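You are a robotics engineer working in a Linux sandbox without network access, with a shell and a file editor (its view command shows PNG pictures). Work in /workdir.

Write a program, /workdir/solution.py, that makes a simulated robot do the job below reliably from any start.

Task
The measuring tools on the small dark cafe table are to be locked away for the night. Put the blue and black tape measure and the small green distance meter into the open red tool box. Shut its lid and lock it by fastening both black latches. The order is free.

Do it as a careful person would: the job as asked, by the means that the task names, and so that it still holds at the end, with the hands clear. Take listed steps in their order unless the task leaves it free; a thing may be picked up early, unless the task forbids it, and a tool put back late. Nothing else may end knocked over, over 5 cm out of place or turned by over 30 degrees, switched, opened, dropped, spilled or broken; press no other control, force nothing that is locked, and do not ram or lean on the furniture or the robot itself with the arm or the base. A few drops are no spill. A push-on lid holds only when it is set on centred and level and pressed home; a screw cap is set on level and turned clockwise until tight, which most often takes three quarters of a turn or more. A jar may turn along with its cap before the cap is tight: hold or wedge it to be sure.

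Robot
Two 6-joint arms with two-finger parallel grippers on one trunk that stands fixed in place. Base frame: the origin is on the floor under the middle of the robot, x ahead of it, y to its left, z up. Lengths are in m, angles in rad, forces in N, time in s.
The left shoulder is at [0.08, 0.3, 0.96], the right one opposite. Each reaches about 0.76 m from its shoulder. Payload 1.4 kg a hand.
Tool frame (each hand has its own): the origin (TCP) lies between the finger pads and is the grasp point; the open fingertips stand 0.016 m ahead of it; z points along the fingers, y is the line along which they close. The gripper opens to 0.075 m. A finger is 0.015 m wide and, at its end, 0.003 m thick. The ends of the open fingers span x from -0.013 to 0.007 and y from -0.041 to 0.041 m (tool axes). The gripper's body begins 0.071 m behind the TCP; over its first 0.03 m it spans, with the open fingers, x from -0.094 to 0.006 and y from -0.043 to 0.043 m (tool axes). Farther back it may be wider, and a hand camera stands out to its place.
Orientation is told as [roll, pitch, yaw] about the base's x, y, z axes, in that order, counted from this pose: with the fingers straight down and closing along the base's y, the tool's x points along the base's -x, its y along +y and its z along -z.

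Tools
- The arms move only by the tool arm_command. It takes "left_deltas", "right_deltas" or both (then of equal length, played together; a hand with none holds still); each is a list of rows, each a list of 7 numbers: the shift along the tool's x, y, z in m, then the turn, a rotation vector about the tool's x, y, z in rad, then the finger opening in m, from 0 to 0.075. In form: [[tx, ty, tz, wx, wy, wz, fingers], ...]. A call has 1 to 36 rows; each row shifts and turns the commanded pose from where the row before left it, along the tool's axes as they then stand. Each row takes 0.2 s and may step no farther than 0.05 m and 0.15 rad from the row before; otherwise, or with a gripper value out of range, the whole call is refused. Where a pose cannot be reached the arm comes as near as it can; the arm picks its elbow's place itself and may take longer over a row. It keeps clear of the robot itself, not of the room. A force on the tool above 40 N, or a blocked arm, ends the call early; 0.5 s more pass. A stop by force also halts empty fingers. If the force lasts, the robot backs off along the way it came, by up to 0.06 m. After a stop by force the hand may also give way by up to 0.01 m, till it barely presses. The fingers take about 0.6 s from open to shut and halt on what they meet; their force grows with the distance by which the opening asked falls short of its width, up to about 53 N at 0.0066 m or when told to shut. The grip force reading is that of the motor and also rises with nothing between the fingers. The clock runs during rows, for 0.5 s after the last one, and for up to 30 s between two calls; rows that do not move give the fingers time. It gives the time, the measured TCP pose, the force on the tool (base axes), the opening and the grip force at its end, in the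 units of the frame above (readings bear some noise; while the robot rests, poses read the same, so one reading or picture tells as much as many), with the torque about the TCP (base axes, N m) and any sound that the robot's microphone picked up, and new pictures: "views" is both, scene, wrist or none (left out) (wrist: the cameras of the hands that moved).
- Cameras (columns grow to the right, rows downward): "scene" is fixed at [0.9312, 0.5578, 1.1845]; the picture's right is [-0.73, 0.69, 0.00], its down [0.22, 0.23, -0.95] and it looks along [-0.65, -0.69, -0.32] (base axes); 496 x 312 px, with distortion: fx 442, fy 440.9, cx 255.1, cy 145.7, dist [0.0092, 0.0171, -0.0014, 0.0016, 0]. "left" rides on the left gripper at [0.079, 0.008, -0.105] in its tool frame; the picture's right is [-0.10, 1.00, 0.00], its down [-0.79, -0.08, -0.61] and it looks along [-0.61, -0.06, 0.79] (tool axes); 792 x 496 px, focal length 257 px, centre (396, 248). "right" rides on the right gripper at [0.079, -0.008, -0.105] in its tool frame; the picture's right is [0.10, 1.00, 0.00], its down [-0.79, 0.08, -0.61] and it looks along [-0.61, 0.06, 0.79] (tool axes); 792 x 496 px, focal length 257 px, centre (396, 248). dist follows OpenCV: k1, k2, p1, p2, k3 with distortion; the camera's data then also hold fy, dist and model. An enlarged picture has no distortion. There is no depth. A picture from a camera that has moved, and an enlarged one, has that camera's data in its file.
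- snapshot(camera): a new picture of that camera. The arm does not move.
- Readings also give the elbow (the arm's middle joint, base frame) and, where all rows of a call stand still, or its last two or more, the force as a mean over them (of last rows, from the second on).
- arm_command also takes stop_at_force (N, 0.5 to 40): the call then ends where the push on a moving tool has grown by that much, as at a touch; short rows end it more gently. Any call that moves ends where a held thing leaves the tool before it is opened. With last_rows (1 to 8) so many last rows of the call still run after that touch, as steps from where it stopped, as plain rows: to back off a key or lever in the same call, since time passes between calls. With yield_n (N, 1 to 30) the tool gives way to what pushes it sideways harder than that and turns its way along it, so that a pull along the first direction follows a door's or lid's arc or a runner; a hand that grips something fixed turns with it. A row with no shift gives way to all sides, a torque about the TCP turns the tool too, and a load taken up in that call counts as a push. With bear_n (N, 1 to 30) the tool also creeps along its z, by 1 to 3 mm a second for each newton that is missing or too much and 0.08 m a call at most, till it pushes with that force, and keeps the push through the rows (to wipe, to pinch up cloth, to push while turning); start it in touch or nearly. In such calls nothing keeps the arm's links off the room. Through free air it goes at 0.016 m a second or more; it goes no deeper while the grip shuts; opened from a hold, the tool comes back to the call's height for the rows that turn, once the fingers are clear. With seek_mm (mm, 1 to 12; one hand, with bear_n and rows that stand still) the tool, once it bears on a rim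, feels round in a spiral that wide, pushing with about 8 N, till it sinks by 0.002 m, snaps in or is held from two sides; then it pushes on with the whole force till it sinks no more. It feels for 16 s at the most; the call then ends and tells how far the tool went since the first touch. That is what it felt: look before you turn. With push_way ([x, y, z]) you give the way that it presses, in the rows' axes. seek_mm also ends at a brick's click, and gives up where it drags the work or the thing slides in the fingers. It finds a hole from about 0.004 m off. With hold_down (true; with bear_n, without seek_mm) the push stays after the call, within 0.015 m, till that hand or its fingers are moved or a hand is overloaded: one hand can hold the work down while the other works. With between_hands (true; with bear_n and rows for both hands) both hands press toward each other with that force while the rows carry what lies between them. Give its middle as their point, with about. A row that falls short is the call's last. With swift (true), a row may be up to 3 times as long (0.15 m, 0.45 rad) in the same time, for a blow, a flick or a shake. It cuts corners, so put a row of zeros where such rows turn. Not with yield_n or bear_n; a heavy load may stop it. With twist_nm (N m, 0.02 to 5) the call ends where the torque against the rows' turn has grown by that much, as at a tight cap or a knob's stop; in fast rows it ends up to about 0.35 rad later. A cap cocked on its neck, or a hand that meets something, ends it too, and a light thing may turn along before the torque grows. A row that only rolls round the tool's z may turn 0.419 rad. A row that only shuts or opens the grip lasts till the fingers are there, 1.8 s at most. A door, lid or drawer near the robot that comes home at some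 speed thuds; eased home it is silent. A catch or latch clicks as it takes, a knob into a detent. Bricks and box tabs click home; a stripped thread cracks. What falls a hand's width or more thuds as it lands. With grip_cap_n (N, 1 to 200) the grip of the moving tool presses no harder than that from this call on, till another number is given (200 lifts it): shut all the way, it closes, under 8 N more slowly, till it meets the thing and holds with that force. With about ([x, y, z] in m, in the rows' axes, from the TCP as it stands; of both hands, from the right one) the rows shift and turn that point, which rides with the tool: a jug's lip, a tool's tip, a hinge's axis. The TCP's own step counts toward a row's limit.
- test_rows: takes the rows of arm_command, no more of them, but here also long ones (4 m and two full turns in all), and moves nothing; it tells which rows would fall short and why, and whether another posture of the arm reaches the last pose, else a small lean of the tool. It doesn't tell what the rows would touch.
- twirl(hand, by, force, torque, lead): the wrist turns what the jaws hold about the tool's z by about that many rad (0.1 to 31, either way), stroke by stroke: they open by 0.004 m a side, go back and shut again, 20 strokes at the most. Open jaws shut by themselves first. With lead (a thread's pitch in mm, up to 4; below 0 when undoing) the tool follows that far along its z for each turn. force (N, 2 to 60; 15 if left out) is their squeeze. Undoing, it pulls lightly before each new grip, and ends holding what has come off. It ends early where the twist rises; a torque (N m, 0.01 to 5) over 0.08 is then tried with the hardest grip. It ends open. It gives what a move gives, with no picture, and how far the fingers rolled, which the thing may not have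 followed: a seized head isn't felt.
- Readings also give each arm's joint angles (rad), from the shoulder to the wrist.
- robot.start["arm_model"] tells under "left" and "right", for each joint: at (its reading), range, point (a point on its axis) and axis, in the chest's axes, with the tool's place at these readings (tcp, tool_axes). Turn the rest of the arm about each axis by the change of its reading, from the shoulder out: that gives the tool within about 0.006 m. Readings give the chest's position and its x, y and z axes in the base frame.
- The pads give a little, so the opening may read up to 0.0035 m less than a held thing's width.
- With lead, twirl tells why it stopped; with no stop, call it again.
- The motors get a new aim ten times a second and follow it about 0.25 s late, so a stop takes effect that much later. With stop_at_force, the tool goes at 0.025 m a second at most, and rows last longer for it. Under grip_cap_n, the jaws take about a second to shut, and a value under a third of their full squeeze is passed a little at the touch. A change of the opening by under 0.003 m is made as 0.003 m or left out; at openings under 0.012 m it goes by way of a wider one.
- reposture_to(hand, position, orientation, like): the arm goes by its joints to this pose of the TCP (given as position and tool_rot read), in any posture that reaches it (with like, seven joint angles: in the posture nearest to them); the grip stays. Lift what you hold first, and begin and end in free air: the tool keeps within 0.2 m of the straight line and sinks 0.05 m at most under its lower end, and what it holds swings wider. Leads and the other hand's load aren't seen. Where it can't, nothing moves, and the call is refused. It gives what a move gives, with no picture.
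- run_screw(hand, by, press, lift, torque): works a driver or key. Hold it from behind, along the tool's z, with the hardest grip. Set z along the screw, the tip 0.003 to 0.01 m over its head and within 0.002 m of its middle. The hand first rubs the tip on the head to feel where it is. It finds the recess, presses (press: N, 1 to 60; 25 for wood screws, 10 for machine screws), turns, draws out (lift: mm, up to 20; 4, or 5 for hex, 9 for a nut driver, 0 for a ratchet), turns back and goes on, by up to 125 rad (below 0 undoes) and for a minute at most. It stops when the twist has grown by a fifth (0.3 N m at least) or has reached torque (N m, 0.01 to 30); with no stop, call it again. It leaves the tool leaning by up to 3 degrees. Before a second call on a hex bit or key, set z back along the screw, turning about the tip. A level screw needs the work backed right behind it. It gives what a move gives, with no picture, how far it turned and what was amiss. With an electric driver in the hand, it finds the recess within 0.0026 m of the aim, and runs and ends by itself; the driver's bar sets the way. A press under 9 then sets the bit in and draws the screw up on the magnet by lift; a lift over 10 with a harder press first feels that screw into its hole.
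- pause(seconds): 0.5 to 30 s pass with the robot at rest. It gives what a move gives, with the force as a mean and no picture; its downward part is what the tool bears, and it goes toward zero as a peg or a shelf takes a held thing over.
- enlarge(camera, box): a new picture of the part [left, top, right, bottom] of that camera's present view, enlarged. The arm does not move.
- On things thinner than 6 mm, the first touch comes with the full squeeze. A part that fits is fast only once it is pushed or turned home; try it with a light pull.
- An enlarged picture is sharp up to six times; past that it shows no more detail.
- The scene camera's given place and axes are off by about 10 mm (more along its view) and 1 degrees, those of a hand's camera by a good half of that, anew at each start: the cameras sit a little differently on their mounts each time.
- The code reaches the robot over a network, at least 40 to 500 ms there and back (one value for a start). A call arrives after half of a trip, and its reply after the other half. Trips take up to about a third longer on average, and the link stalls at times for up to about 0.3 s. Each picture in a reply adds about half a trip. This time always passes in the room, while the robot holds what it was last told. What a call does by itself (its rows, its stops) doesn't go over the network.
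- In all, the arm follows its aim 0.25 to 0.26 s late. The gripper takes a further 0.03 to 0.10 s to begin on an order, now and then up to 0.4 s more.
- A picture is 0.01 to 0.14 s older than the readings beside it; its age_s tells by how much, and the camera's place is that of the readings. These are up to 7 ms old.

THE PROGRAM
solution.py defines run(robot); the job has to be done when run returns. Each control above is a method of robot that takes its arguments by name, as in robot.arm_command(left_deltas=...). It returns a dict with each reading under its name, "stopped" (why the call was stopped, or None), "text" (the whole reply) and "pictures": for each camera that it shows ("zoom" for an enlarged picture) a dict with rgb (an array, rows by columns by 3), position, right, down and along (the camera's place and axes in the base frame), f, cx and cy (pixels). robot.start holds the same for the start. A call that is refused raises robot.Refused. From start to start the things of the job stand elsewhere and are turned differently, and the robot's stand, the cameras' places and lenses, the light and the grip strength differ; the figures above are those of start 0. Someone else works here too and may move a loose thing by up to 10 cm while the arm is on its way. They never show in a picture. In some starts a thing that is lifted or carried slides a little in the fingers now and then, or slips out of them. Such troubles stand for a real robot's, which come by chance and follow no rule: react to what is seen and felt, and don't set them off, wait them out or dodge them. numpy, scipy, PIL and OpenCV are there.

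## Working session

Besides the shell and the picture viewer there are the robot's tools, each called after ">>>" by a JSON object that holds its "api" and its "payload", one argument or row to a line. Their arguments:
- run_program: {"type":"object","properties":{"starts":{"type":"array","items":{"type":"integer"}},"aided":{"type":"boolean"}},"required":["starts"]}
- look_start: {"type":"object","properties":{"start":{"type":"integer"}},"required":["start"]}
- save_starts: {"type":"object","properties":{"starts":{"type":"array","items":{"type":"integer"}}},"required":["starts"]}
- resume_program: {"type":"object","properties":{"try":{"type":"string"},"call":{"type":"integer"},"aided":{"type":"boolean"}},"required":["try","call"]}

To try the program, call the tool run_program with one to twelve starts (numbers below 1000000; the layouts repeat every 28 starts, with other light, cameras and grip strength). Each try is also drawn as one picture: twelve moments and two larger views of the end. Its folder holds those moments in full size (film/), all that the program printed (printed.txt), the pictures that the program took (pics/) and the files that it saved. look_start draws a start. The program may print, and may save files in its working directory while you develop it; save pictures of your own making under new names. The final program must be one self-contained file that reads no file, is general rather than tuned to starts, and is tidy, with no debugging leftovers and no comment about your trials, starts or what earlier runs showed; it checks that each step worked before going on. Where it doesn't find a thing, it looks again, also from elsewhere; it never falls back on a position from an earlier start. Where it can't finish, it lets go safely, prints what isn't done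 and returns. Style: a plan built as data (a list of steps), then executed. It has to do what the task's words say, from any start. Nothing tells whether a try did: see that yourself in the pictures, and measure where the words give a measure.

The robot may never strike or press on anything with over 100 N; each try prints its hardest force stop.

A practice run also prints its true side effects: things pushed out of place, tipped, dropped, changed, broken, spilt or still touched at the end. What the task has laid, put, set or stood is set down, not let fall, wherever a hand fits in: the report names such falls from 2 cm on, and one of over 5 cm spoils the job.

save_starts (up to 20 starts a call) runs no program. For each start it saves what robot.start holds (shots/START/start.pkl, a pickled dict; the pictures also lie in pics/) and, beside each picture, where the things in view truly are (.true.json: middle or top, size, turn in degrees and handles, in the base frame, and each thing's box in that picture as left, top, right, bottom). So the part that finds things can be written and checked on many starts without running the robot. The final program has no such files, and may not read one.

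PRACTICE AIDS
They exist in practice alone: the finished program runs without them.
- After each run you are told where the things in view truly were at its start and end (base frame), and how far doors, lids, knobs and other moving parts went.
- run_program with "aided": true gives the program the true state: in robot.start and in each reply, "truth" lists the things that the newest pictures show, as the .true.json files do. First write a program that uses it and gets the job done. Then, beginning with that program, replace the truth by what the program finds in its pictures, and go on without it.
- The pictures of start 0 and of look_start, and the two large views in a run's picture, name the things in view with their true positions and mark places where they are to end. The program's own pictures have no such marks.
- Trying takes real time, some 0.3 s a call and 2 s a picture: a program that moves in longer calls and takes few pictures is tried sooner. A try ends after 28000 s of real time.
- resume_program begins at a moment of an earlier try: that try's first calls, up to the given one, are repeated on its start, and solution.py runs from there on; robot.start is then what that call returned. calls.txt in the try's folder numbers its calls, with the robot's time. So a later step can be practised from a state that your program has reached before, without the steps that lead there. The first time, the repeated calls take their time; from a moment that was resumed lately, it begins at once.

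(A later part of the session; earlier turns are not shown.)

```bash
cd /workdir && cat src/c_sight.py | sed -n 1,330p
```

```text
# ---------------------------------------------------------------- pictures

HANDS = ('left', 'right')
NEAR = 0.01


def colour_maps(rgb):
    """How surely each pixel is red, green or blue (0 to 1), and how strong and how pure its red is."""
    r, g, b = cv2.GaussianBlur(rgb.astype(np.float32), (0, 0), 0.7).transpose(2, 0, 1)
    red = (r - np.maximum(g, b) - 1.5 * np.maximum(g - b, 0)) / (r + 25)
    green = (g - np.maximum(0.6 * r + 0.4 * b, b)) / (g + 25)
    blue = (b - g - 0.3 * np.maximum(r - g, 0)) / (b + 25)
    return {'red': np.clip((red - 0.17) / 0.15, 0, 1), 'green': np.clip((green - 0.05) / 0.07, 0, 1),
            'blue': np.clip((blue - 0.06) / 0.13, 0, 1), 'redness': r - (g + b) / 2,
            'purity': (r - np.maximum(g, b)) / (r + 8)}


def sample(image, pixels):
    pixels = pixels.astype(np.float32)
    return cv2.remap(image, pixels[..., 0], pixels[..., 1], cv2.INTER_LINEAR,
                     borderMode=cv2.BORDER_REPLICATE)


class Lens:
    """A pinhole camera with a picture of a given size; points are in its own frame."""

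    def __init__(self, focal, centre, shape):
        self.focal, self.centre, self.shape = focal, np.array(centre, float), tuple(shape)
        self.matrix = np.array([[focal, 0, centre[0]], [0, focal, centre[1]], [0, 0, 1]])

    def smaller(self, factor):
        return Lens(self.focal / factor, (self.centre + 0.5) / factor - 0.5,
                    [size // factor for size in self.shape])

    def pixels(self, points):
        return points[..., :2] / np.maximum(points[..., 2:], NEAR) * self.focal + self.centre

    def rays(self, pixels):
        flat = (np.asarray(pixels, float) - self.centre) / self.focal
        return np.concatenate([flat, np.ones(flat.shape[:-1] + (1,))], -1)

    def holds(self, pixels, border=0):
        return ((pixels >= border) & (pixels <= np.array(self.shape[::-1]) - 1 - border)).all(-1)

    def canvas(self):
        return np.zeros(self.shape, np.uint8)

    def paint(self, canvas, solid, frame, value=1):
        points = carry(frame, solid.corners)
        if points[:, 2].min() < NEAR:
            a, b = carry(frame, solid.ends[:, 0]), carry(frame, solid.ends[:, 1])
            cut = (a[:, 2] < NEAR) != (b[:, 2] < NEAR)
            a, b = a[cut], b[cut]
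            points = np.vstack([points[points[:, 2] >= NEAR],
                                a + (b - a) * ((NEAR - a[:, 2]) / (b[:, 2] - a[:, 2]))[:, None]])
        if len(points) > 2:
            outline = cv2.convexHull((self.pixels(points) * 16).astype(np.int32))
            cv2.fillConvexPoly(canvas, outline, int(value), shift=4)

    def paint_balls(self, canvas, centres, radii):
        coarse, distances = self.smaller(4), np.linalg.norm(centres, axis=1)
        ahead = (centres[:, 2] > 0) & (distances > radii)
        if ahead.any():
            rays = unit(coarse.rays(np.mgrid[:coarse.shape[1], :coarse.shape[0]].T)).astype(np.float32)
            cones = centres[ahead] / np.sqrt(distances[ahead] ** 2 - radii[ahead] ** 2)[:, None]
            hit = ((rays @ cones.T.astype(np.float32)).max(-1) > 1).astype(np.uint8)
            canvas |= cv2.resize(hit, self.shape[::-1], interpolation=cv2.INTER_NEAREST)


class Picture:
    """One picture, free of distortion, with the arms' readings that go with it."""

    def __init__(self, camera, data, joints, openings):
        self.camera, self.joints, self.openings = camera, joints, openings
        self.rgb = np.ascontiguousarray(data['rgb'])
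        self.lens = Lens(data['f'], (data['cx'] - 0.5, data['cy'] - 0.5), self.rgb.shape[:2])
        if data.get('dist') is not None:
            bent = self.lens.matrix.copy()
            bent[1, 1] = data.get('fy', data['f'])
            self.rgb = cv2.undistort(self.rgb, bent, np.array(data['dist']), None, self.lens.matrix)
        axes = Rotation.from_matrix(np.c_[data['right'], data['down'], data['along']]).as_matrix()
        self.told = pose(data['position'], axes)
        self.maps = colour_maps(self.rgb)
        self.eye, self.fitted, self.at_odds = None, False, False

    def red_edges(self, pixels, outward, reach):
        """How far along each outward direction the red ends, and whether it does."""
        steps = np.arange(-reach - 5, reach + 5.1, 0.5)
        line = pixels[:, None] + outward[:, None] * steps[:, None]
        drop = ndimage.correlate1d(sample(self.maps['red'], line), np.r_[[1] * 8, 0, [-1] * 8] / 8, 1,
                                   mode='nearest') * (np.abs(steps) <= reach)
        rows, best = np.arange(len(pixels)), np.argmax(drop - 0.3 * np.abs(steps) / reach, 1)
        round_it = (best[:, None] + np.arange(-7, 6)).clip(1, len(steps) - 2)
        redness = sample(self.maps['redness'], line)
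        fall = np.maximum(redness[rows[:, None], round_it - 1] - redness[rows[:, None], round_it + 1], 0)
        fall = np.maximum(fall - 0.4 * fall.max(1, keepdims=True), 0) + 1e-6
        return (fall * steps[round_it]).sum(1) / fall.sum(1), drop[rows, best] > 0.6

    def contrast(self):
        level = np.log(cv2.GaussianBlur(self.rgb.astype(np.float32), (0, 0), 0.8) + 20)
        return np.sqrt((cv2.Sobel(level, -1, 1, 0) ** 2 + cv2.Sobel(level, -1, 0, 1) ** 2).sum(2))


class CloseUp:
    """A small square view round a point of a picture, against which poses of a shape are tried."""

    def __init__(self, picture, point, span, grain):
        ahead = point - picture.eye[:3, 3]
        self.depth, size = np.linalg.norm(ahead), int(span / grain)
        across = unit(np.cross(picture.eye[:3, 1], ahead))
        self.eye = pose(picture.eye[:3, 3], np.c_[across, np.cross(unit(ahead), across), unit(ahead)])
        self.lens = Lens(self.depth / grain, ((size - 1) / 2,) * 2, (size, size))
        self.rays = self.lens.rays(np.mgrid[:size, :size].T) @ self.eye[:3, :3].T
        local = self.rays @ picture.eye[:3, :3]
        self.maps, self.pixels = picture.maps, picture.lens.pixels(local)
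        self.shown = picture.lens.holds(self.pixels, 2) & (local[..., 2] > NEAR)
        self.layers = self.colour = self.worth = None

    def depths(self, solid, frame):
        """How far off each pixel shows a solid; infinite where it doesn't."""
        eye, rays = spot(inverse(frame), self.eye[:3, 3]), self.rays.reshape(-1, 3) @ frame[:3, :3]
        return solid.entry(eye, rays).reshape(self.shown.shape)

    def seek(self, layers, colour):
        """Look for a shape by its colour."""
        self.layers, self.colour = layers, colour * self.shown
        self.worth = ((1 - 2 * colour) * self.shown).astype(np.float32)

    def seek_before_red(self, solids):
        """Look for solids by their whole outline, where all else that is shown is red."""
        purity = sample(self.maps['purity'], self.pixels)
        usual = max(0.3, np.percentile(purity[self.shown], 80)) if self.shown.any() else 1.0
        self.seek(lambda eye: [(solid, True) for solid in solids], np.clip((0.76 - purity / usual) / 0.25, 0, 1))

    def drawn(self, place):
        seen, canvas = inverse(self.eye) @ place, self.lens.canvas()
        for solid, coloured in self.layers(inverse(seen)[:3, 3]):
            self.lens.paint(canvas, solid, seen, coloured)
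        return canvas

    def costs(self, places):
        return np.array([cv2.sumElems(self.worth * self.drawn(place))[0] for place in places])

    def shown_share(self, place):
        canvas = self.drawn(place)
        return (canvas * self.shown).sum() / max(canvas.sum(), 1)

    def agreement(self, place):
        """The overlap of the drawn colour with the seen, and how much of it shows, in square mm."""
        canvas = self.drawn(place) * self.shown
        near = cv2.dilate(canvas, np.ones((15, 15), np.uint8))
        both = (canvas * self.colour).sum()
        grain = np.linalg.norm(place[:3, 3] - self.eye[:3, 3]) / self.lens.focal * 1000
        return 2 * both / max(canvas.sum() + (near * self.colour).sum(), 1), canvas.sum() * grain ** 2


# A finger's outline as its hand's camera sees it: x, thickness and z in the tool frame.
FINGER_OUTLINE = np.array([
    (11.7, 19.6, -58.9), (8.1, 21.8, -50.8), (6.4, 17.5, -35.5), (7.1, 10.9, -22.0),
    (6.4, 7.0, -10.5), (5.0, 4.5, 9.6), (7.0, 1.0, 14.5), (3.5, -0.3, 14.9), (-5.9, 0.1, 15.6),
    (-20.6, 0.2, -2.0), (-41.0, 1.3, -26.6)]) / 1000


def mount_error(pictures, mount):
    """How a hand's camera sits off its told mount, from its own open fingers; None if unclear."""
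    lens, contrast = pictures[0].lens, np.median([p.contrast() for p in pictures], 0)
    x, thick, z = FINGER_OUTLINE.T
    corners = np.array([np.c_[x, side * (WIDE / 2 + thick), z] for side in (-1, 1)])
    runs = np.diff(corners, axis=1)
    points = np.concatenate([corners[:, :-1] + t * runs for t in (0.17, 0.5, 0.83)]).reshape(-1, 3)
    runs = np.concatenate([runs] * 3).reshape(-1, 3)
    shifts = np.mgrid[-14:15, -14:15, -14:15:2].reshape(3, -1).T / 1000
    soft = cv2.GaussianBlur(np.minimum(contrast, 0.8), (0, 0), 1.0)
    fit = sample(soft, lens.pixels(carry(inverse(mount), points) - shifts[:, None])).mean(1)
    error = np.r_[shifts[np.argmax(fit - 160 * (shifts ** 2).sum(1))], 0, 0, 0]
    usual = np.repeat([0.017, 0.027], 3)

    def seen(six, where=points):
        return lens.pixels(carry(inverse(mount @ nudge(six)), where))

    for reach in (4, 2.5):
        pixels = seen(error)
        across = unit(seen(error, points + 0.01 * runs) - pixels)[:, ::-1] * (1, -1)
        steps = np.arange(-reach, reach + 0.1, 0.25)
        line = sample(contrast, pixels[:, None] + across[:, None] * steps[:, None])
        best = np.argmax(np.minimum(line, 1.5) * (1 - 0.3 * np.abs(steps) / reach) + 0.01 * line, 1)
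        found = (line[np.arange(len(best)), best] > 0.25) & (np.abs(steps[best]) < reach)
        edges = pixels + across * steps[best][:, None]
        result = least_squares(
            lambda z: np.r_[((seen(z * usual) - edges) * across).sum(1) * found / 0.7, z],
            error / usual, loss='cauchy')
        error = result.x * usual
    return error if (found & (np.abs(result.fun[:-6]) < 1.5)).mean() > 0.6 else None


# ---------------------------------------------------------------- what is known of the scene

BOX, LID, SCENE, PLAY = slice(0, 4), 4, slice(5, 11), slice(11, 17)
ARM = {'left': slice(17, 29), 'right': slice(29, 41)}
MOUNT = {'left': slice(41, 47), 'right': slice(47, 53)}
Fit = namedtuple('Fit', 'share marks surprise state spread')
NO_FIT = Fit(0.0, 0, 0.0, None, None)
# The part of the table, in the box's frame, on which the things are looked for.
TABLE_X, TABLE_Y = (-0.15, 0.43), (-0.27, 0.22)
OUTLINE_AREA = 1200


class World:
    """A Kalman filter over the box, its lid and the errors of both arms and all three cameras.

    The red box is the landmark: each picture of its outline corrects all of these together.
    """

    def __init__(self, start):
        self.chains = {h: Chain(start['arm_model'][h], np.array(start['chest position'])) for h in HANDS}
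        self.state, doubt = np.zeros(53), np.zeros(53)
        doubt[BOX], doubt[LID] = (0.04, 0.04, 0.03, 0.15), 0.1
        doubt[SCENE] = (0.008, 0.008, 0.014, 0.014, 0.014, 0.014)
        for hand in HANDS:
            doubt[ARM[hand]] = (0.012, 0.012, 0.012, 0.012, 0.012, 0.004,
                                0.02, 0.02, 0.02, 0.05, 0.025, 0.025)
            doubt[MOUNT[hand]] = (0.005, 0.005, 0.005, 0.007, 0.007, 0.007)
        self.spread, self.first_doubt = np.diag(doubt ** 2), doubt
        self.latches = {-1: LATCH_OPEN, 1: LATCH_OPEN}
        self.things = [tape_measure(), distance_meter()]
        self.portraits = {hand: [] for hand in HANDS}
        own = [picture for picture in self.pictures(start) if picture.camera in HANDS]
        self.lenses = {picture.camera: picture.lens for picture in own}
        self.mounts = {picture.camera: self.told_mount(picture) for picture in own}

    def box(self, state=None):
        state = self.state if state is None else state
        return pose(state[..., :3], about(Z, state[..., 3]))

    @property
    def lid(self):
        return self.state[LID]

    def arm(self, hand, state=None):
        state = self.state if state is None else state
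        return TrueChain(self.chains[hand], state[..., ARM[hand]])

    def pictures(self, reply):
        joints = {h: np.array(reply[h + '_joint angles'])[self.chains[h].used] for h in HANDS}
        openings = {h: reply[h + '_opening'] for h in HANDS}
        return [Picture(camera, data, joints, openings) for camera, data in reply['pictures'].items()]

    def told_mount(self, picture):
        return inverse(self.chains[picture.camera].forward(picture.joints[picture.camera])) @ picture.told

    def mount(self, picture, state):
        return self.told_mount(picture) @ nudge(state[..., MOUNT[picture.camera]])

    def eye(self, picture, state):
        """Where the picture's camera truly was."""
        if picture.camera not in HANDS:
            return picture.told @ nudge(state[..., SCENE])
        tool = self.arm(picture.camera, state).forward(picture.joints[picture.camera])
        return tool @ nudge(state[..., PLAY]) @ self.mount(picture, state)

    def robot_mask(self, picture, lens, eye, depth=np.inf):
        """The pixels that the robot covers nearer than depth, for a lens at the picture's eye."""
        mask, back = lens.canvas(), inverse(eye)
        for hand in HANDS:
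            arm, q, opening = self.arm(hand), picture.joints[hand], picture.openings[hand]
            body = Body(arm, opening, upper_arm=True)
            centres = carry(back, body.placed(q))
            shown = np.linalg.norm(centres, axis=1) < depth
            if hand == picture.camera:
                shown &= body.link < 5
                margin = 0.002 + 1.2 * math.sqrt(np.diag(self.spread)[MOUNT[hand]][:3].max())
                tool = back @ picture.eye @ inverse(self.mount(picture, self.state))
                parts = [np.vstack(finger_corners(opening, side)) for side in (-1, 1)]
                parts.append(block_points((-0.094, -0.062, -0.085), (0.008, 0.062, -0.056), 1.0))
                for part in parts:
                    grown = part[:, None] + margin * np.vstack([np.eye(3), -np.eye(3)])
                    lens.paint(mask, Solid(grown.reshape(-1, 3)), tool)
            lens.paint_balls(mask, centres[shown], body.radii[shown] + 0.012)
        return mask

    def red_parts(self, state):
        return [(BOX_BODY, np.eye(4)), (LID_BODY, lid_frame(state[LID]))]

    def red_fit(self, picture, mask, factor):
        """A cost for states: minus the pixels of red, less those of other colours, in the box."""
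        lens = picture.lens.smaller(factor)
        worth = 0.6 * (1 - picture.maps['red']) * (mask == 0) - picture.maps['red']
        worth = cv2.resize(worth, lens.shape[::-1], interpolation=cv2.INTER_AREA)

        def cost(states):
            costs = []
            for state, seen in zip(states, inverse(self.eye(picture, states)) @ self.box(states)):
                canvas = lens.canvas()
                for solid, frame in self.red_parts(state):
                    lens.paint(canvas, solid, seen @ frame)
                costs.append(cv2.sumElems(worth * canvas)[0])
            return np.array(costs)
        return cost

    def find_box(self, picture):
        """Find the open box anywhere in a picture, and tell whether its outline fitted."""
        picture.eye = self.eye(picture, self.state)
        fit = self.red_fit(picture, self.robot_mask(picture, picture.lens, picture.eye), 3)
        patches = cv2.morphologyEx((picture.maps['red'] > 0.5).astype(np.uint8), cv2.MORPH_CLOSE,
                                   np.ones((7, 7), np.uint8))
        _, _, sizes, middles = cv2.connectedComponentsWithStats(patches)

        def states(samples):
            return np.c_[samples, np.tile(self.state[LID + 1:], (len(samples), 1))]

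        def cost(samples):
            turned_away = np.cos(samples[:, 3] - np.arctan2(samples[:, 1], samples[:, 0])) > 0.2
            return fit(states(samples)) + 2000 * (samples[:, LID] - LID_OPEN) ** 2 + 500 * turned_away

        found = []
        for k in 1 + np.argsort(-sizes[1:, 4])[:2]:
            distance = picture.lens.focal * math.sqrt(0.1 / sizes[k, 4])
            foot = spot(picture.eye, picture.lens.rays(middles[k]) * distance) - 0.17 * Z
            if distance < 2.0:
                found += [search(cost, np.r_[foot, heading, LID_OPEN], (0.06, 0.06, 0.04, 0.3, 0.05), 10, 48)
                          for heading in np.linspace(0.5, 1.5, 7) * np.pi]
        found = [search(cost, guess, (0.02, 0.02, 0.015, 0.08, 0.04), 12)
                 for _, guess in sorted(found, key=lambda f: f[0])[:3]]
        fits = [self.fit_outline(picture, states(guess[None])[0], self.spread) for _, guess in found]
        return self.adopt(picture, max(fits, key=lambda fit: fit.share, default=NO_FIT))

    def outline_marks(self, picture, mask, state):
        """Points of the box's outline that the picture can show: on which part, where, which way."""
```

```bash
cd /workdir && cat src/c_sight.py | sed -n 330,600p; cat src/b_solid.py
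```

```text
        """Points of the box's outline that the picture can show: on which part, where, which way."""
        seen = inverse(self.eye(picture, state)) @ self.box(state)
        parts = self.red_parts(state)
        others = [(LATCH_BODY, latch_frame(*latch)) for latch in self.latches.items()]
        others += [(thing.body, inverse(self.box(state)) @ thing.pose) for thing in self.things
                   if thing.pose is not None and not self.is_packed(thing)]
        marks = []
        for k, (solid, frame) in enumerate(parts):
            points, outward = solid.outline(inverse(seen @ frame)[:3, 3], 0.008)
            ahead = carry(seen @ frame, points)
            pixels = picture.lens.pixels(ahead)
            shown = (ahead[:, 2] > 0.03) & picture.lens.holds(pixels, 5)
            shown[shown] = mask[tuple(pixels[shown, ::-1].astype(int).T)] == 0
            for other, other_frame in [parts[1 - k]] + others:
                eye = inverse(seen @ other_frame)[:3, 3]
                for step in (0.006, -0.003):
                    rays = carry(inverse(other_frame) @ frame, points + step * outward) - eye
                    shown &= np.isinf(other.entry(eye, rays))
            across = unit((outward @ (seen @ frame)[:3, :3].T)[:, :2])
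            marks.append((np.full(shown.sum(), k), points[shown], across[shown]))
        return [np.concatenate(column) for column in zip(*marks)]

    def mark_pixels(self, picture, states, part, points):
        seen = inverse(self.eye(picture, states)) @ self.box(states)
        on_lid = carry(seen @ lid_frame(states[:, LID]), points)
        return picture.lens.pixels(np.where(part[:, None] == 1, on_lid, carry(seen, points)))

    def fit_outline(self, picture, before, spread):
        """A state, corrected by the box's outline in a picture."""
        picture.eye = self.eye(picture, before)
        depth = np.linalg.norm(spot(self.box(before), 0.2 * Z) - picture.eye[:3, 3])
        mask = self.robot_mask(picture, picture.lens, picture.eye, depth + 0.05)
        spread = spread.copy()
        spread[PLAY, PLAY] = np.diag(np.repeat([0.0015, 0.004], 3) ** 2)
        steps = np.vstack([np.zeros(len(before)), 1e-6 * np.eye(len(before))])
        state = before + self.rough_step(picture, mask, before + steps, spread)
        for reach in (14, 8, 5, 3, 3):
            part, points, across = self.outline_marks(picture, mask, state)
            if len(part) < 25:
                return NO_FIT
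            pixels = self.mark_pixels(picture, state + steps, part, points)
            slopes = ((pixels[1:] - pixels[0]) * across).sum(2).T / 1e-6
            misses, found = picture.red_edges(pixels[0], across, reach)
            misses, left = misses + slopes @ (state - before), np.zeros(len(part))
            for _ in range(5):
                weights = found / (1 + (left / max(0.6, reach / 5)) ** 2) / max(1.0, reach / 4) ** 2
                after = np.linalg.solve(np.eye(len(state)) + spread @ (slopes.T * weights) @ slopes, spread)
                step = after @ slopes.T @ (weights * misses)
                left = misses - slopes @ step
            state = before + step
        surprise = step @ np.linalg.solve(spread, step)
        picture.note = (len(part), (found & (np.abs(left) < 1.2)).mean(), surprise)
        share = ((found & (np.abs(left) < 1.2)).sum() - 6) / len(part)
        return Fit(share * (surprise < 40), len(part), surprise, state, (after + after.T) / 2)

    def adopt(self, picture, fit):
        picture.fitted = fit.share > 0.53
        picture.at_odds = fit.marks > 60 and (not picture.fitted or fit.surprise > 15)
        picture.eye = self.eye(picture, fit.state if picture.fitted else self.state)
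        if not picture.fitted:
            return False
        for thing in self.things:
            if thing.pose is not None:
                thing.pose = self.box(fit.state) @ inverse(self.box()) @ thing.pose
        self.state, self.spread = fit.state, fit.spread
        self.state[PLAY], self.spread[PLAY], self.spread[:, PLAY] = 0, 0, 0
        return True

    def rough_step(self, picture, mask, states, spread):
        """The change of the first state that best covers the red, where the doubt is wide."""
        seen = inverse(self.eye(picture, states)) @ self.box(states)
        slopes = np.c_[six_of(inverse(seen[0]) @ seen[1:]), states[1:, LID] - states[0, LID]].T / 1e-6
        doubt = slopes @ spread @ slopes.T
        if np.diag(doubt)[3:].max() < 0.012 ** 2 and np.diag(doubt)[:3].max() < 0.005 ** 2:
            return 0.0
        gain = spread @ slopes.T @ np.linalg.solve(doubt, np.linalg.cholesky(doubt))
        fit = self.red_fit(picture, mask, 4)
        return gain @ search(lambda z: fit(states[0] + z @ gain.T) + 3 * (z ** 2).sum(1),
                             np.zeros(7), np.full(7, 1.3), 16)[1]

    def unsettled(self, shift, lid_angle=None, lid_doubt=0.1):
        """State and spread if the box was pushed by about so much, and the lid is now near an angle."""
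        state, spread = self.state.copy(), self.spread.copy()
        spread[BOX, BOX] += np.diag([shift, shift, 0, 4.5 * shift]) ** 2
        if lid_angle is not None:
            state[LID], spread[LID], spread[:, LID] = lid_angle, 0, 0
            spread[LID, LID] = lid_doubt ** 2
        return state, spread

    def unsettle(self, shift, lid_angle=None):
        self.state, self.spread = self.unsettled(shift, lid_angle)

    def forget_arm(self, hand):
        self.portraits[hand] = []
        for where in (ARM[hand], MOUNT[hand]):
            self.state[where], self.spread[where], self.spread[:, where] = 0, 0, 0
            self.spread[where, where] = np.diag(self.first_doubt[where] ** 2)

    def covers_better(self, picture, one, other):
        cost = self.red_fit(picture, self.robot_mask(picture, picture.lens, picture.eye), 4)
        return np.less(*cost(np.array([one.state, other.state])))

    def learn(self, picture):
        """Take in a picture; where the box isn't as expected, allow that it or its lid was moved."""
        hand = picture.camera
        if hand in HANDS and picture.openings[hand] > WIDE - 0.001 and len(self.portraits[hand]) < 3:
            self.portraits[hand].append(picture)
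            if len(self.portraits[hand]) in (1, 3):
                self.learn_mount(hand)
        fit = self.fit_outline(picture, self.state, self.spread)
        for shift, lid_angle in ((0.005, LID_OPEN * (self.lid < LID_OPEN / 2)), (0.04, self.lid)):
            if fit.share < 0.72 and fit is not NO_FIT:
                other = self.fit_outline(picture, *self.unsettled(shift, lid_angle, 0.3))
                if other.share > max(fit.share + 0.15, 0.6) and self.covers_better(picture, other, fit):
                    fit = other
        return self.adopt(picture, fit)

    def learn_mount(self, hand):
        pictures, where = self.portraits[hand], MOUNT[hand]
        error = mount_error(pictures, self.told_mount(pictures[0]))
        if error is not None:
            noise = np.repeat([0.0015, 0.008], 3) * (2 if len(pictures) == 1 else 1)
            gain = self.spread[:, where] @ np.linalg.inv(self.spread[where, where] + np.diag(noise ** 2))
            self.state = self.state + gain @ (error - self.state[where])
            self.spread = self.spread - gain @ self.spread[where]

    def over_box(self, point):
        return np.abs(spot(inverse(self.box()), point)[:2]).max() < BOX_HALF

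    def over_table(self, point):
        x, y, _ = spot(inverse(self.box()), point)
        return TABLE_X[0] < x < TABLE_X[1] and TABLE_Y[0] < y < TABLE_Y[1] and not self.over_box(point)

    def is_packed(self, thing):
        return (thing.pose is not None and self.over_box(thing.pose[:3, 3])
                and thing.pose[2, 3] < self.box()[2, 3] + BOX_HEIGHT - 0.04)

    def close_up(self, picture, thing, point, span, grain):
        """A view round a point, in which to look for a thing: by its colour or, in the box, its outline."""
        view, box = CloseUp(picture, point, span, grain), self.box()
        view.shown &= self.robot_mask(picture, view.lens, view.eye, view.depth) == 0
        others = [(other.hull, other.pose) for other in self.things if other is not thing and other.pose is not None]
        others.append((LID_BLOCK, box @ lid_frame(self.lid)))
        if self.over_box(point):
            view.shown &= np.isfinite(view.depths(BOX_MOUTH, box))
            for solid, frame in others:
                view.shown &= np.isinf(view.depths(solid, frame))
            view.seek_before_red([thing.body])
            return view
        others += [(BOX_BLOCK, box)] + [(LATCH_BODY, box @ latch_frame(*latch)) for latch in self.latches.items()]
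        for solid, frame in others + [(solid, np.eye(4)) for solid in TRUNK_BLOCKS]:
            view.shown &= view.depths(solid, frame) > view.depth
        view.seek(thing.layers, sample(picture.maps[thing.colour], view.pixels))
        return view

    def confirm(self, thing, picture):
        """Refine a thing's pose near where it was: True if it is there, False if not, None if hidden."""
        view = self.close_up(picture, thing, thing.pose[:3, 3], 2 * thing.half[0] + 0.06, 0.0007)
        least_area = OUTLINE_AREA if self.is_packed(thing) else thing.least_area
        if view.agreement(thing.pose)[1] < least_area / 3:
            return None

        def places(x):
            return pose(thing.pose[:3, 3] + x * (1, 1, 0), about(Z, x[:, 2]) @ thing.pose[:3, :3])

        usual = np.array([0.005, 0.005, 0.08])
        best = search(lambda x: view.costs(places(x)) + 6 * ((x / usual) ** 2).sum(1),
                      np.zeros(3), 1.3 * usual, 12, 36)[1]
        place = places(best[None])[0]
        overlap, area = view.agreement(place)
        picture.note = (overlap, area)
        if overlap < (0.7 if area > 2 * least_area else 0.5) or area < least_area / 3:
            return False
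        thing.pose, thing.plainly_seen = place, area > 2 * least_area
        return True

    def blob_spots(self, lens, eye, colour, height, least_area):
        """The points, at a height over the table, of a view's patches of colour; the largest first."""
        patches = cv2.morphologyEx((colour > 0.5).astype(np.uint8), cv2.MORPH_CLOSE, np.ones((5, 5), np.uint8))
        _, _, sizes, middles = cv2.connectedComponentsWithStats(patches)
        for k in 1 + np.argsort(-sizes[1:, 4]):
            ray = eye[:3, :3] @ lens.rays(middles[k])
            depth = (self.box()[2, 3] + height - eye[2, 3]) / min(ray[2], -1e-6)
            if sizes[k, 4] * (1000 * depth / lens.focal) ** 2 > least_area:
                yield eye[:3, 3] + depth * ray

    def likely_spots(self, thing, picture):
        """Places where a picture shows the thing's colour on the table, or anything in the box."""
        spots = []
        for point in self.blob_spots(picture.lens, picture.eye, picture.maps[thing.colour], thing.half[2], 60):
            if self.over_table(point) and all(np.linalg.norm(point - other) > 0.03 for other in spots):
                spots.append(point)
        view = self.close_up(picture, thing, spot(self.box(), 0.03 * Z), 0.34, 0.002)
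        inside = self.blob_spots(view.lens, view.eye, view.colour, thing.half[2], OUTLINE_AREA)
        return spots[:4] + [point for point in inside if self.over_box(point)][:2]

    def discover(self, thing, picture):
        """Search a picture for a thing, in any way that it may lie."""
        found = []
        for point in self.likely_spots(thing, picture):
            view = self.close_up(picture, thing, point, 2 * thing.half[0] + 0.09, 0.0012)
            inside = self.over_box(point)
            for rest in thing.rests:
                def places(x):
                    return thing.resting(self.box()[2, 3] + WALL * inside, rest, *x.T)

                def cost(x):
                    return view.costs(places(x))

                tries = [search(cost, np.r_[point[:2], heading], (0.012, 0.012, 0.4), 7, 30)
                         for heading in np.arange(6) * np.pi / 3]
                worth, best = search(cost, min(tries, key=lambda t: t[0])[1], (0.003, 0.003, 0.1), 8, 30)
                place, upright = places(best), rest is thing.rests[0]
                overlap, area = view.agreement(place)
                picture.note = (overlap, area)
                least = (0.8, OUTLINE_AREA) if inside else (0.7, thing.least_area) if upright else (0.8, 1000)
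                if (overlap > least[0] and area > least[1] and view.shown_share(place) > 0.55
                        and (inside or self.over_table(place[:3, 3]))):
                    found.append((worth * (1.15 if upright and not inside else 1), place, area))
                    if overlap > 0.85 and not inside:
                        break
        if found:
            _, thing.pose, area = min(found, key=lambda f: f[0])
            thing.plainly_seen = area > 2 * thing.least_area
        return bool(found)

    def latch_view(self, picture, side):
        """A view of a latch before the red front of the shut box."""
        box = self.box()
        view = CloseUp(picture, spot(box @ latch_frame(side, 0.3), (0, 0, 0.02)), 0.1, 0.0004)
        behind = [np.isfinite(view.depths(solid, box @ frame)) for solid, frame in RED_FRONT]
        view.shown &= np.any(behind, 0) & (self.robot_mask(picture, view.lens, view.eye, view.depth) == 0)
        view.seek_before_red(LATCH_PARTS)
        return view

    def measure_latch(self, picture, side):
        """Take a latch's angle from a picture; tell whether it showed clearly."""
        view = self.latch_view(picture, side)

        def places(x):
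            return self.box() @ shifted(latch_frame(side, x[:, 0]), x[:, 1:])

        def cost(x):
            return view.costs(places(x)) + 10 * ((x[:, 1:] / 0.0015) ** 2).sum(1)

        angles = np.outer(np.linspace(0, LATCH_OPEN, 15), (1, 0, 0, 0))
        best = search(cost, angles[np.argmin(cost(angles))], (0.08, 0.002, 0.002, 0.002), 20, 42)[1]
        overlap, area = view.agreement(places(best[None])[0])
        picture.note = (overlap, area, np.degrees(best[0]), *best[1:] * 1000)
        if overlap < 0.8 or area < 300:
            return False
        self.latches[side] = max(best[0], 0.0)
        return True


# ---------------------------------------------------------------- shapes of the things

class Solid:
    """A convex body, for drawing its outline and for finding what it hides."""

    def __init__(self, points):
        hull = ConvexHull(points)
        self.corners = hull.points[hull.vertices]
        self.planes = np.unique(hull.equations.round(7), axis=0)
        self.facets = hull.equations
        edges = [(np.delete(corners, k), (f, g)) for f, corners in enumerate(hull.simplices)
                 for k, g in enumerate(hull.neighbors[f]) if f < g]
        self.ends = hull.points[np.array([ends for ends, _ in edges])]
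        self.sides = np.array([sides for _, sides in edges])

    def outline(self, eye, spacing):
        """Points on the outline as seen from the eye, with their outward directions."""
        facing = self.facets[:, :3] @ eye + self.facets[:, 3] > 0
        ends = self.ends[facing[self.sides[:, 0]] != facing[self.sides[:, 1]]]
        if not len(ends):
            return np.zeros((0, 3)), np.zeros((0, 3))
        run = ends[:, 1] - ends[:, 0]
        outward = unit(np.cross(run, ends[:, 0] - eye))
        outward *= np.sign(outward @ (eye - self.corners.mean(0)))[:, None]
        lengths = np.linalg.norm(run, axis=1)
        marks = np.arange(spacing / 2, lengths.sum(), spacing)
        k = np.searchsorted(np.cumsum(lengths), marks)
        share = (np.cumsum(lengths)[k] - marks) / lengths[k]
        return ends[k, 0] + share[:, None] * run[k], outward[k]

    def entry(self, eye, rays):
        """At what multiple of each ray it enters the body; infinite where it misses."""
        speed = rays @ self.planes[:, :3].T
        speed = np.where(np.abs(speed) < 1e-12, 1e-12, speed)
        reach = -(self.planes[:, :3] @ eye + self.planes[:, 3]) / speed
        enters = np.where(speed < 0, reach, -np.inf).max(1)
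        leaves = np.where(speed > 0, reach, np.inf).min(1)
        return np.where((leaves > enters) & (leaves > 0), enters, np.inf)


def rounded_block(low, high, radius):
    low, high = np.asarray(low, float), np.asarray(high, float)
    eighth = unit([(a, b, c) for a in range(4) for b in range(4) for c in range(4) if a + b + c == 3])
    signs = np.array([(a, b, c) for a in (-1, 1) for b in (-1, 1) for c in (-1, 1)])
    points = signs[:, None] * ((high - low) / 2 - radius + radius * eighth)
    return Solid(points.reshape(-1, 3) + (low + high) / 2)


def plain_block(low, high):
    return Solid(block_points(low, high, 1.0))


def wheel(radius, near, far):
    """Points on a cylinder whose axis runs along y."""
    angles = np.linspace(0, 2 * np.pi, 24, endpoint=False)
    return np.array([(radius * np.cos(a), y, radius * np.sin(a)) for a in angles for y in (near, far)])


TRUNK_SPANS = [((-0.12, -0.43, 0.77), (0.15, 0.43, 0.845)), ((-0.12, -0.36, 0.845), (0.125, 0.36, 1.02))]
TRUNK_BLOCKS = [plain_block(*span) for span in TRUNK_SPANS]

# The box's frame lies in the middle of its foot; x points out of its front, z up.
BOX_HALF, BOX_HEIGHT, WALL, LID_THICK = 0.12, 0.15, 0.006, 0.049
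HINGE = np.array([-BOX_HALF, 0, 0.151])
LID_OPEN, LATCH_OPEN, LATCH_LENGTH = 1.36, 1.4, 0.045
BOX_BODY = Solid([(sx * a, sy * b, z) for sx in (-1, 1) for sy in (-1, 1) for z in (0, BOX_HEIGHT)
                  for a, b in ((BOX_HALF, BOX_HALF - 0.005), (BOX_HALF - 0.005, BOX_HALF))])
BOX_SPAN = (-BOX_HALF, -BOX_HALF, 0), (BOX_HALF, BOX_HALF, BOX_HEIGHT)
BOX_BLOCK = plain_block(*BOX_SPAN)
BOX_MOUTH = plain_block((-0.109, -0.109, BOX_HEIGHT - 0.001), (0.109, 0.109, BOX_HEIGHT))
LID_SPAN = (0, -BOX_HALF, 0.001), (2 * BOX_HALF, BOX_HALF, LID_THICK)
LID_BODY, LID_BLOCK = rounded_block(*LID_SPAN, 0.008), plain_block(*LID_SPAN)
LATCH_SPAN = (-0.006, -0.017, -0.004), (0.007, 0.017, LATCH_LENGTH)
LATCH_BODY = plain_block(*LATCH_SPAN)
LATCH_PARTS = [plain_block((0.002, -0.017, -0.003), (0.0045, 0.017, 0.043)), Solid(wheel(0.0025, -0.017, 0.017))]


def lid_frame(angle):
    """The lid in the box's frame: x runs from the hinge to its free edge, z out of its top."""
    return pose(HINGE, about(Y, -np.asarray(angle)))


RED_FRONT = [(plain_block((0.1, -0.117, 0.05), (BOX_HALF, 0.117, 0.148)), np.eye(4)),
             (plain_block((0.1, -0.115, 0.155), (BOX_HALF, 0.115, 0.195)), np.eye(4))]


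def latch_frame(side, angle):
    """A latch in the box's frame: z runs from its pivot to its tip, x away from the box."""
    return pose((0.125, side * 0.072, 0.128), about(Y, angle))


def wall_spans(thickness):
    inner, outer = BOX_HALF - WALL, BOX_HALF - WALL + thickness
    return ([((s * inner, -outer, 0), (s * outer, outer, BOX_HEIGHT)) for s in (-1, 1)]
            + [((-outer, s * inner, 0), (outer, s * outer, BOX_HEIGHT)) for s in (-1, 1)])


class Thing:
    """A thing to be packed: its shape, where its colour shows, and where it is known to be.

    Its frame lies in its middle, with x along its length and z up as it stands. Each patch is
    (solid, coloured or not, outward direction, distance of its plane from the middle).
    """

    def __init__(self, name, colour, half, knob, body, coloured, patches, rests):
        self.name, self.colour, self.half, self.knob = name, colour, np.array(half), knob
        self.body, self.coloured, self.patches, self.rests = body, coloured, patches, rests
        self.least_area = 1200 if coloured else 330
        self.hull, self.pose, self.plainly_seen = plain_block(-self.half, self.half), None, False

    def resting(self, floor, rest, x, y, heading):
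        """Its poses when it lies on a level floor on one of its sides."""
        height = floor + np.abs(rest[2]) @ self.half
        return pose(np.stack(np.broadcast_arrays(x, y, height), -1), about(Z, heading) @ rest)

    def layers(self, eye):
        """Its solids from back to front as seen from the eye, and whether each is coloured."""
        behind = [patch[:2] for patch in self.patches if eye @ patch[2] <= patch[3] and patch[1]]
        before = [patch[:2] for patch in self.patches if eye @ patch[2] > patch[3]]
        return behind + [(self.body, self.coloured)] + before


def tape_measure():
    """A dark case that stands on edge, with a blue button and two blue discs, under a label and a clip."""
    foot = [(x, y, -0.0335) for x in (-0.034, 0.034) for y in (-0.014, 0.014)]
    case = Solid(np.vstack([wheel(0.034, -0.013, 0.013), wheel(0.032, -0.016, 0.016), foot]))
    patches = [(Solid(wheel(0.027, s * 0.016, s * 0.0175)), True, s * Y, 0.012) for s in (-1, 1)]
    patches.append((plain_block((-0.019, -0.0175, -0.0115), (0.019, -0.017, 0.0105)), False, -Y, 0.02))
    patches.append((plain_block((-0.011, 0.0175, -0.021), (0.011, 0.019, 0.024)), False, Y, 0.012))
    shoulder = pose((0.022, 0, 0.028), about(Y, 0.45) @ about(X, np.pi / 2))
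    patches.append((Solid(carry(shoulder, wheel(0.009, -0.001, 0.001))), True, shoulder[:3, 1], 0.015))
    return Thing('tape measure', 'blue', (0.036, 0.0175, 0.0335), 0.0, case, False, patches,
                 [np.eye(3), about(X, np.pi / 2), about(X, -np.pi / 2)])


def distance_meter():
    """A green block with a display, a label and a key on its top."""
    half = np.array([0.0575, 0.025, 0.014])
    patches = [(plain_block((x0, -width, 0.0139), (x1, width, top)), False, Z, 0.014)
               for x0, x1, width, top in ((-0.0425, -0.018, 0.02, 0.0141), (0.0255, 0.0365, 0.015, 0.0141),
                                          (0.004, 0.025, 0.0095, 0.023))]
    return Thing('distance meter', 'green', half, 0.01, rounded_block(-half, half, 0.008), True, patches,
                 [np.eye(3), about(X, np.pi), about(X, np.pi / 2), about(X, -np.pi / 2)])
```

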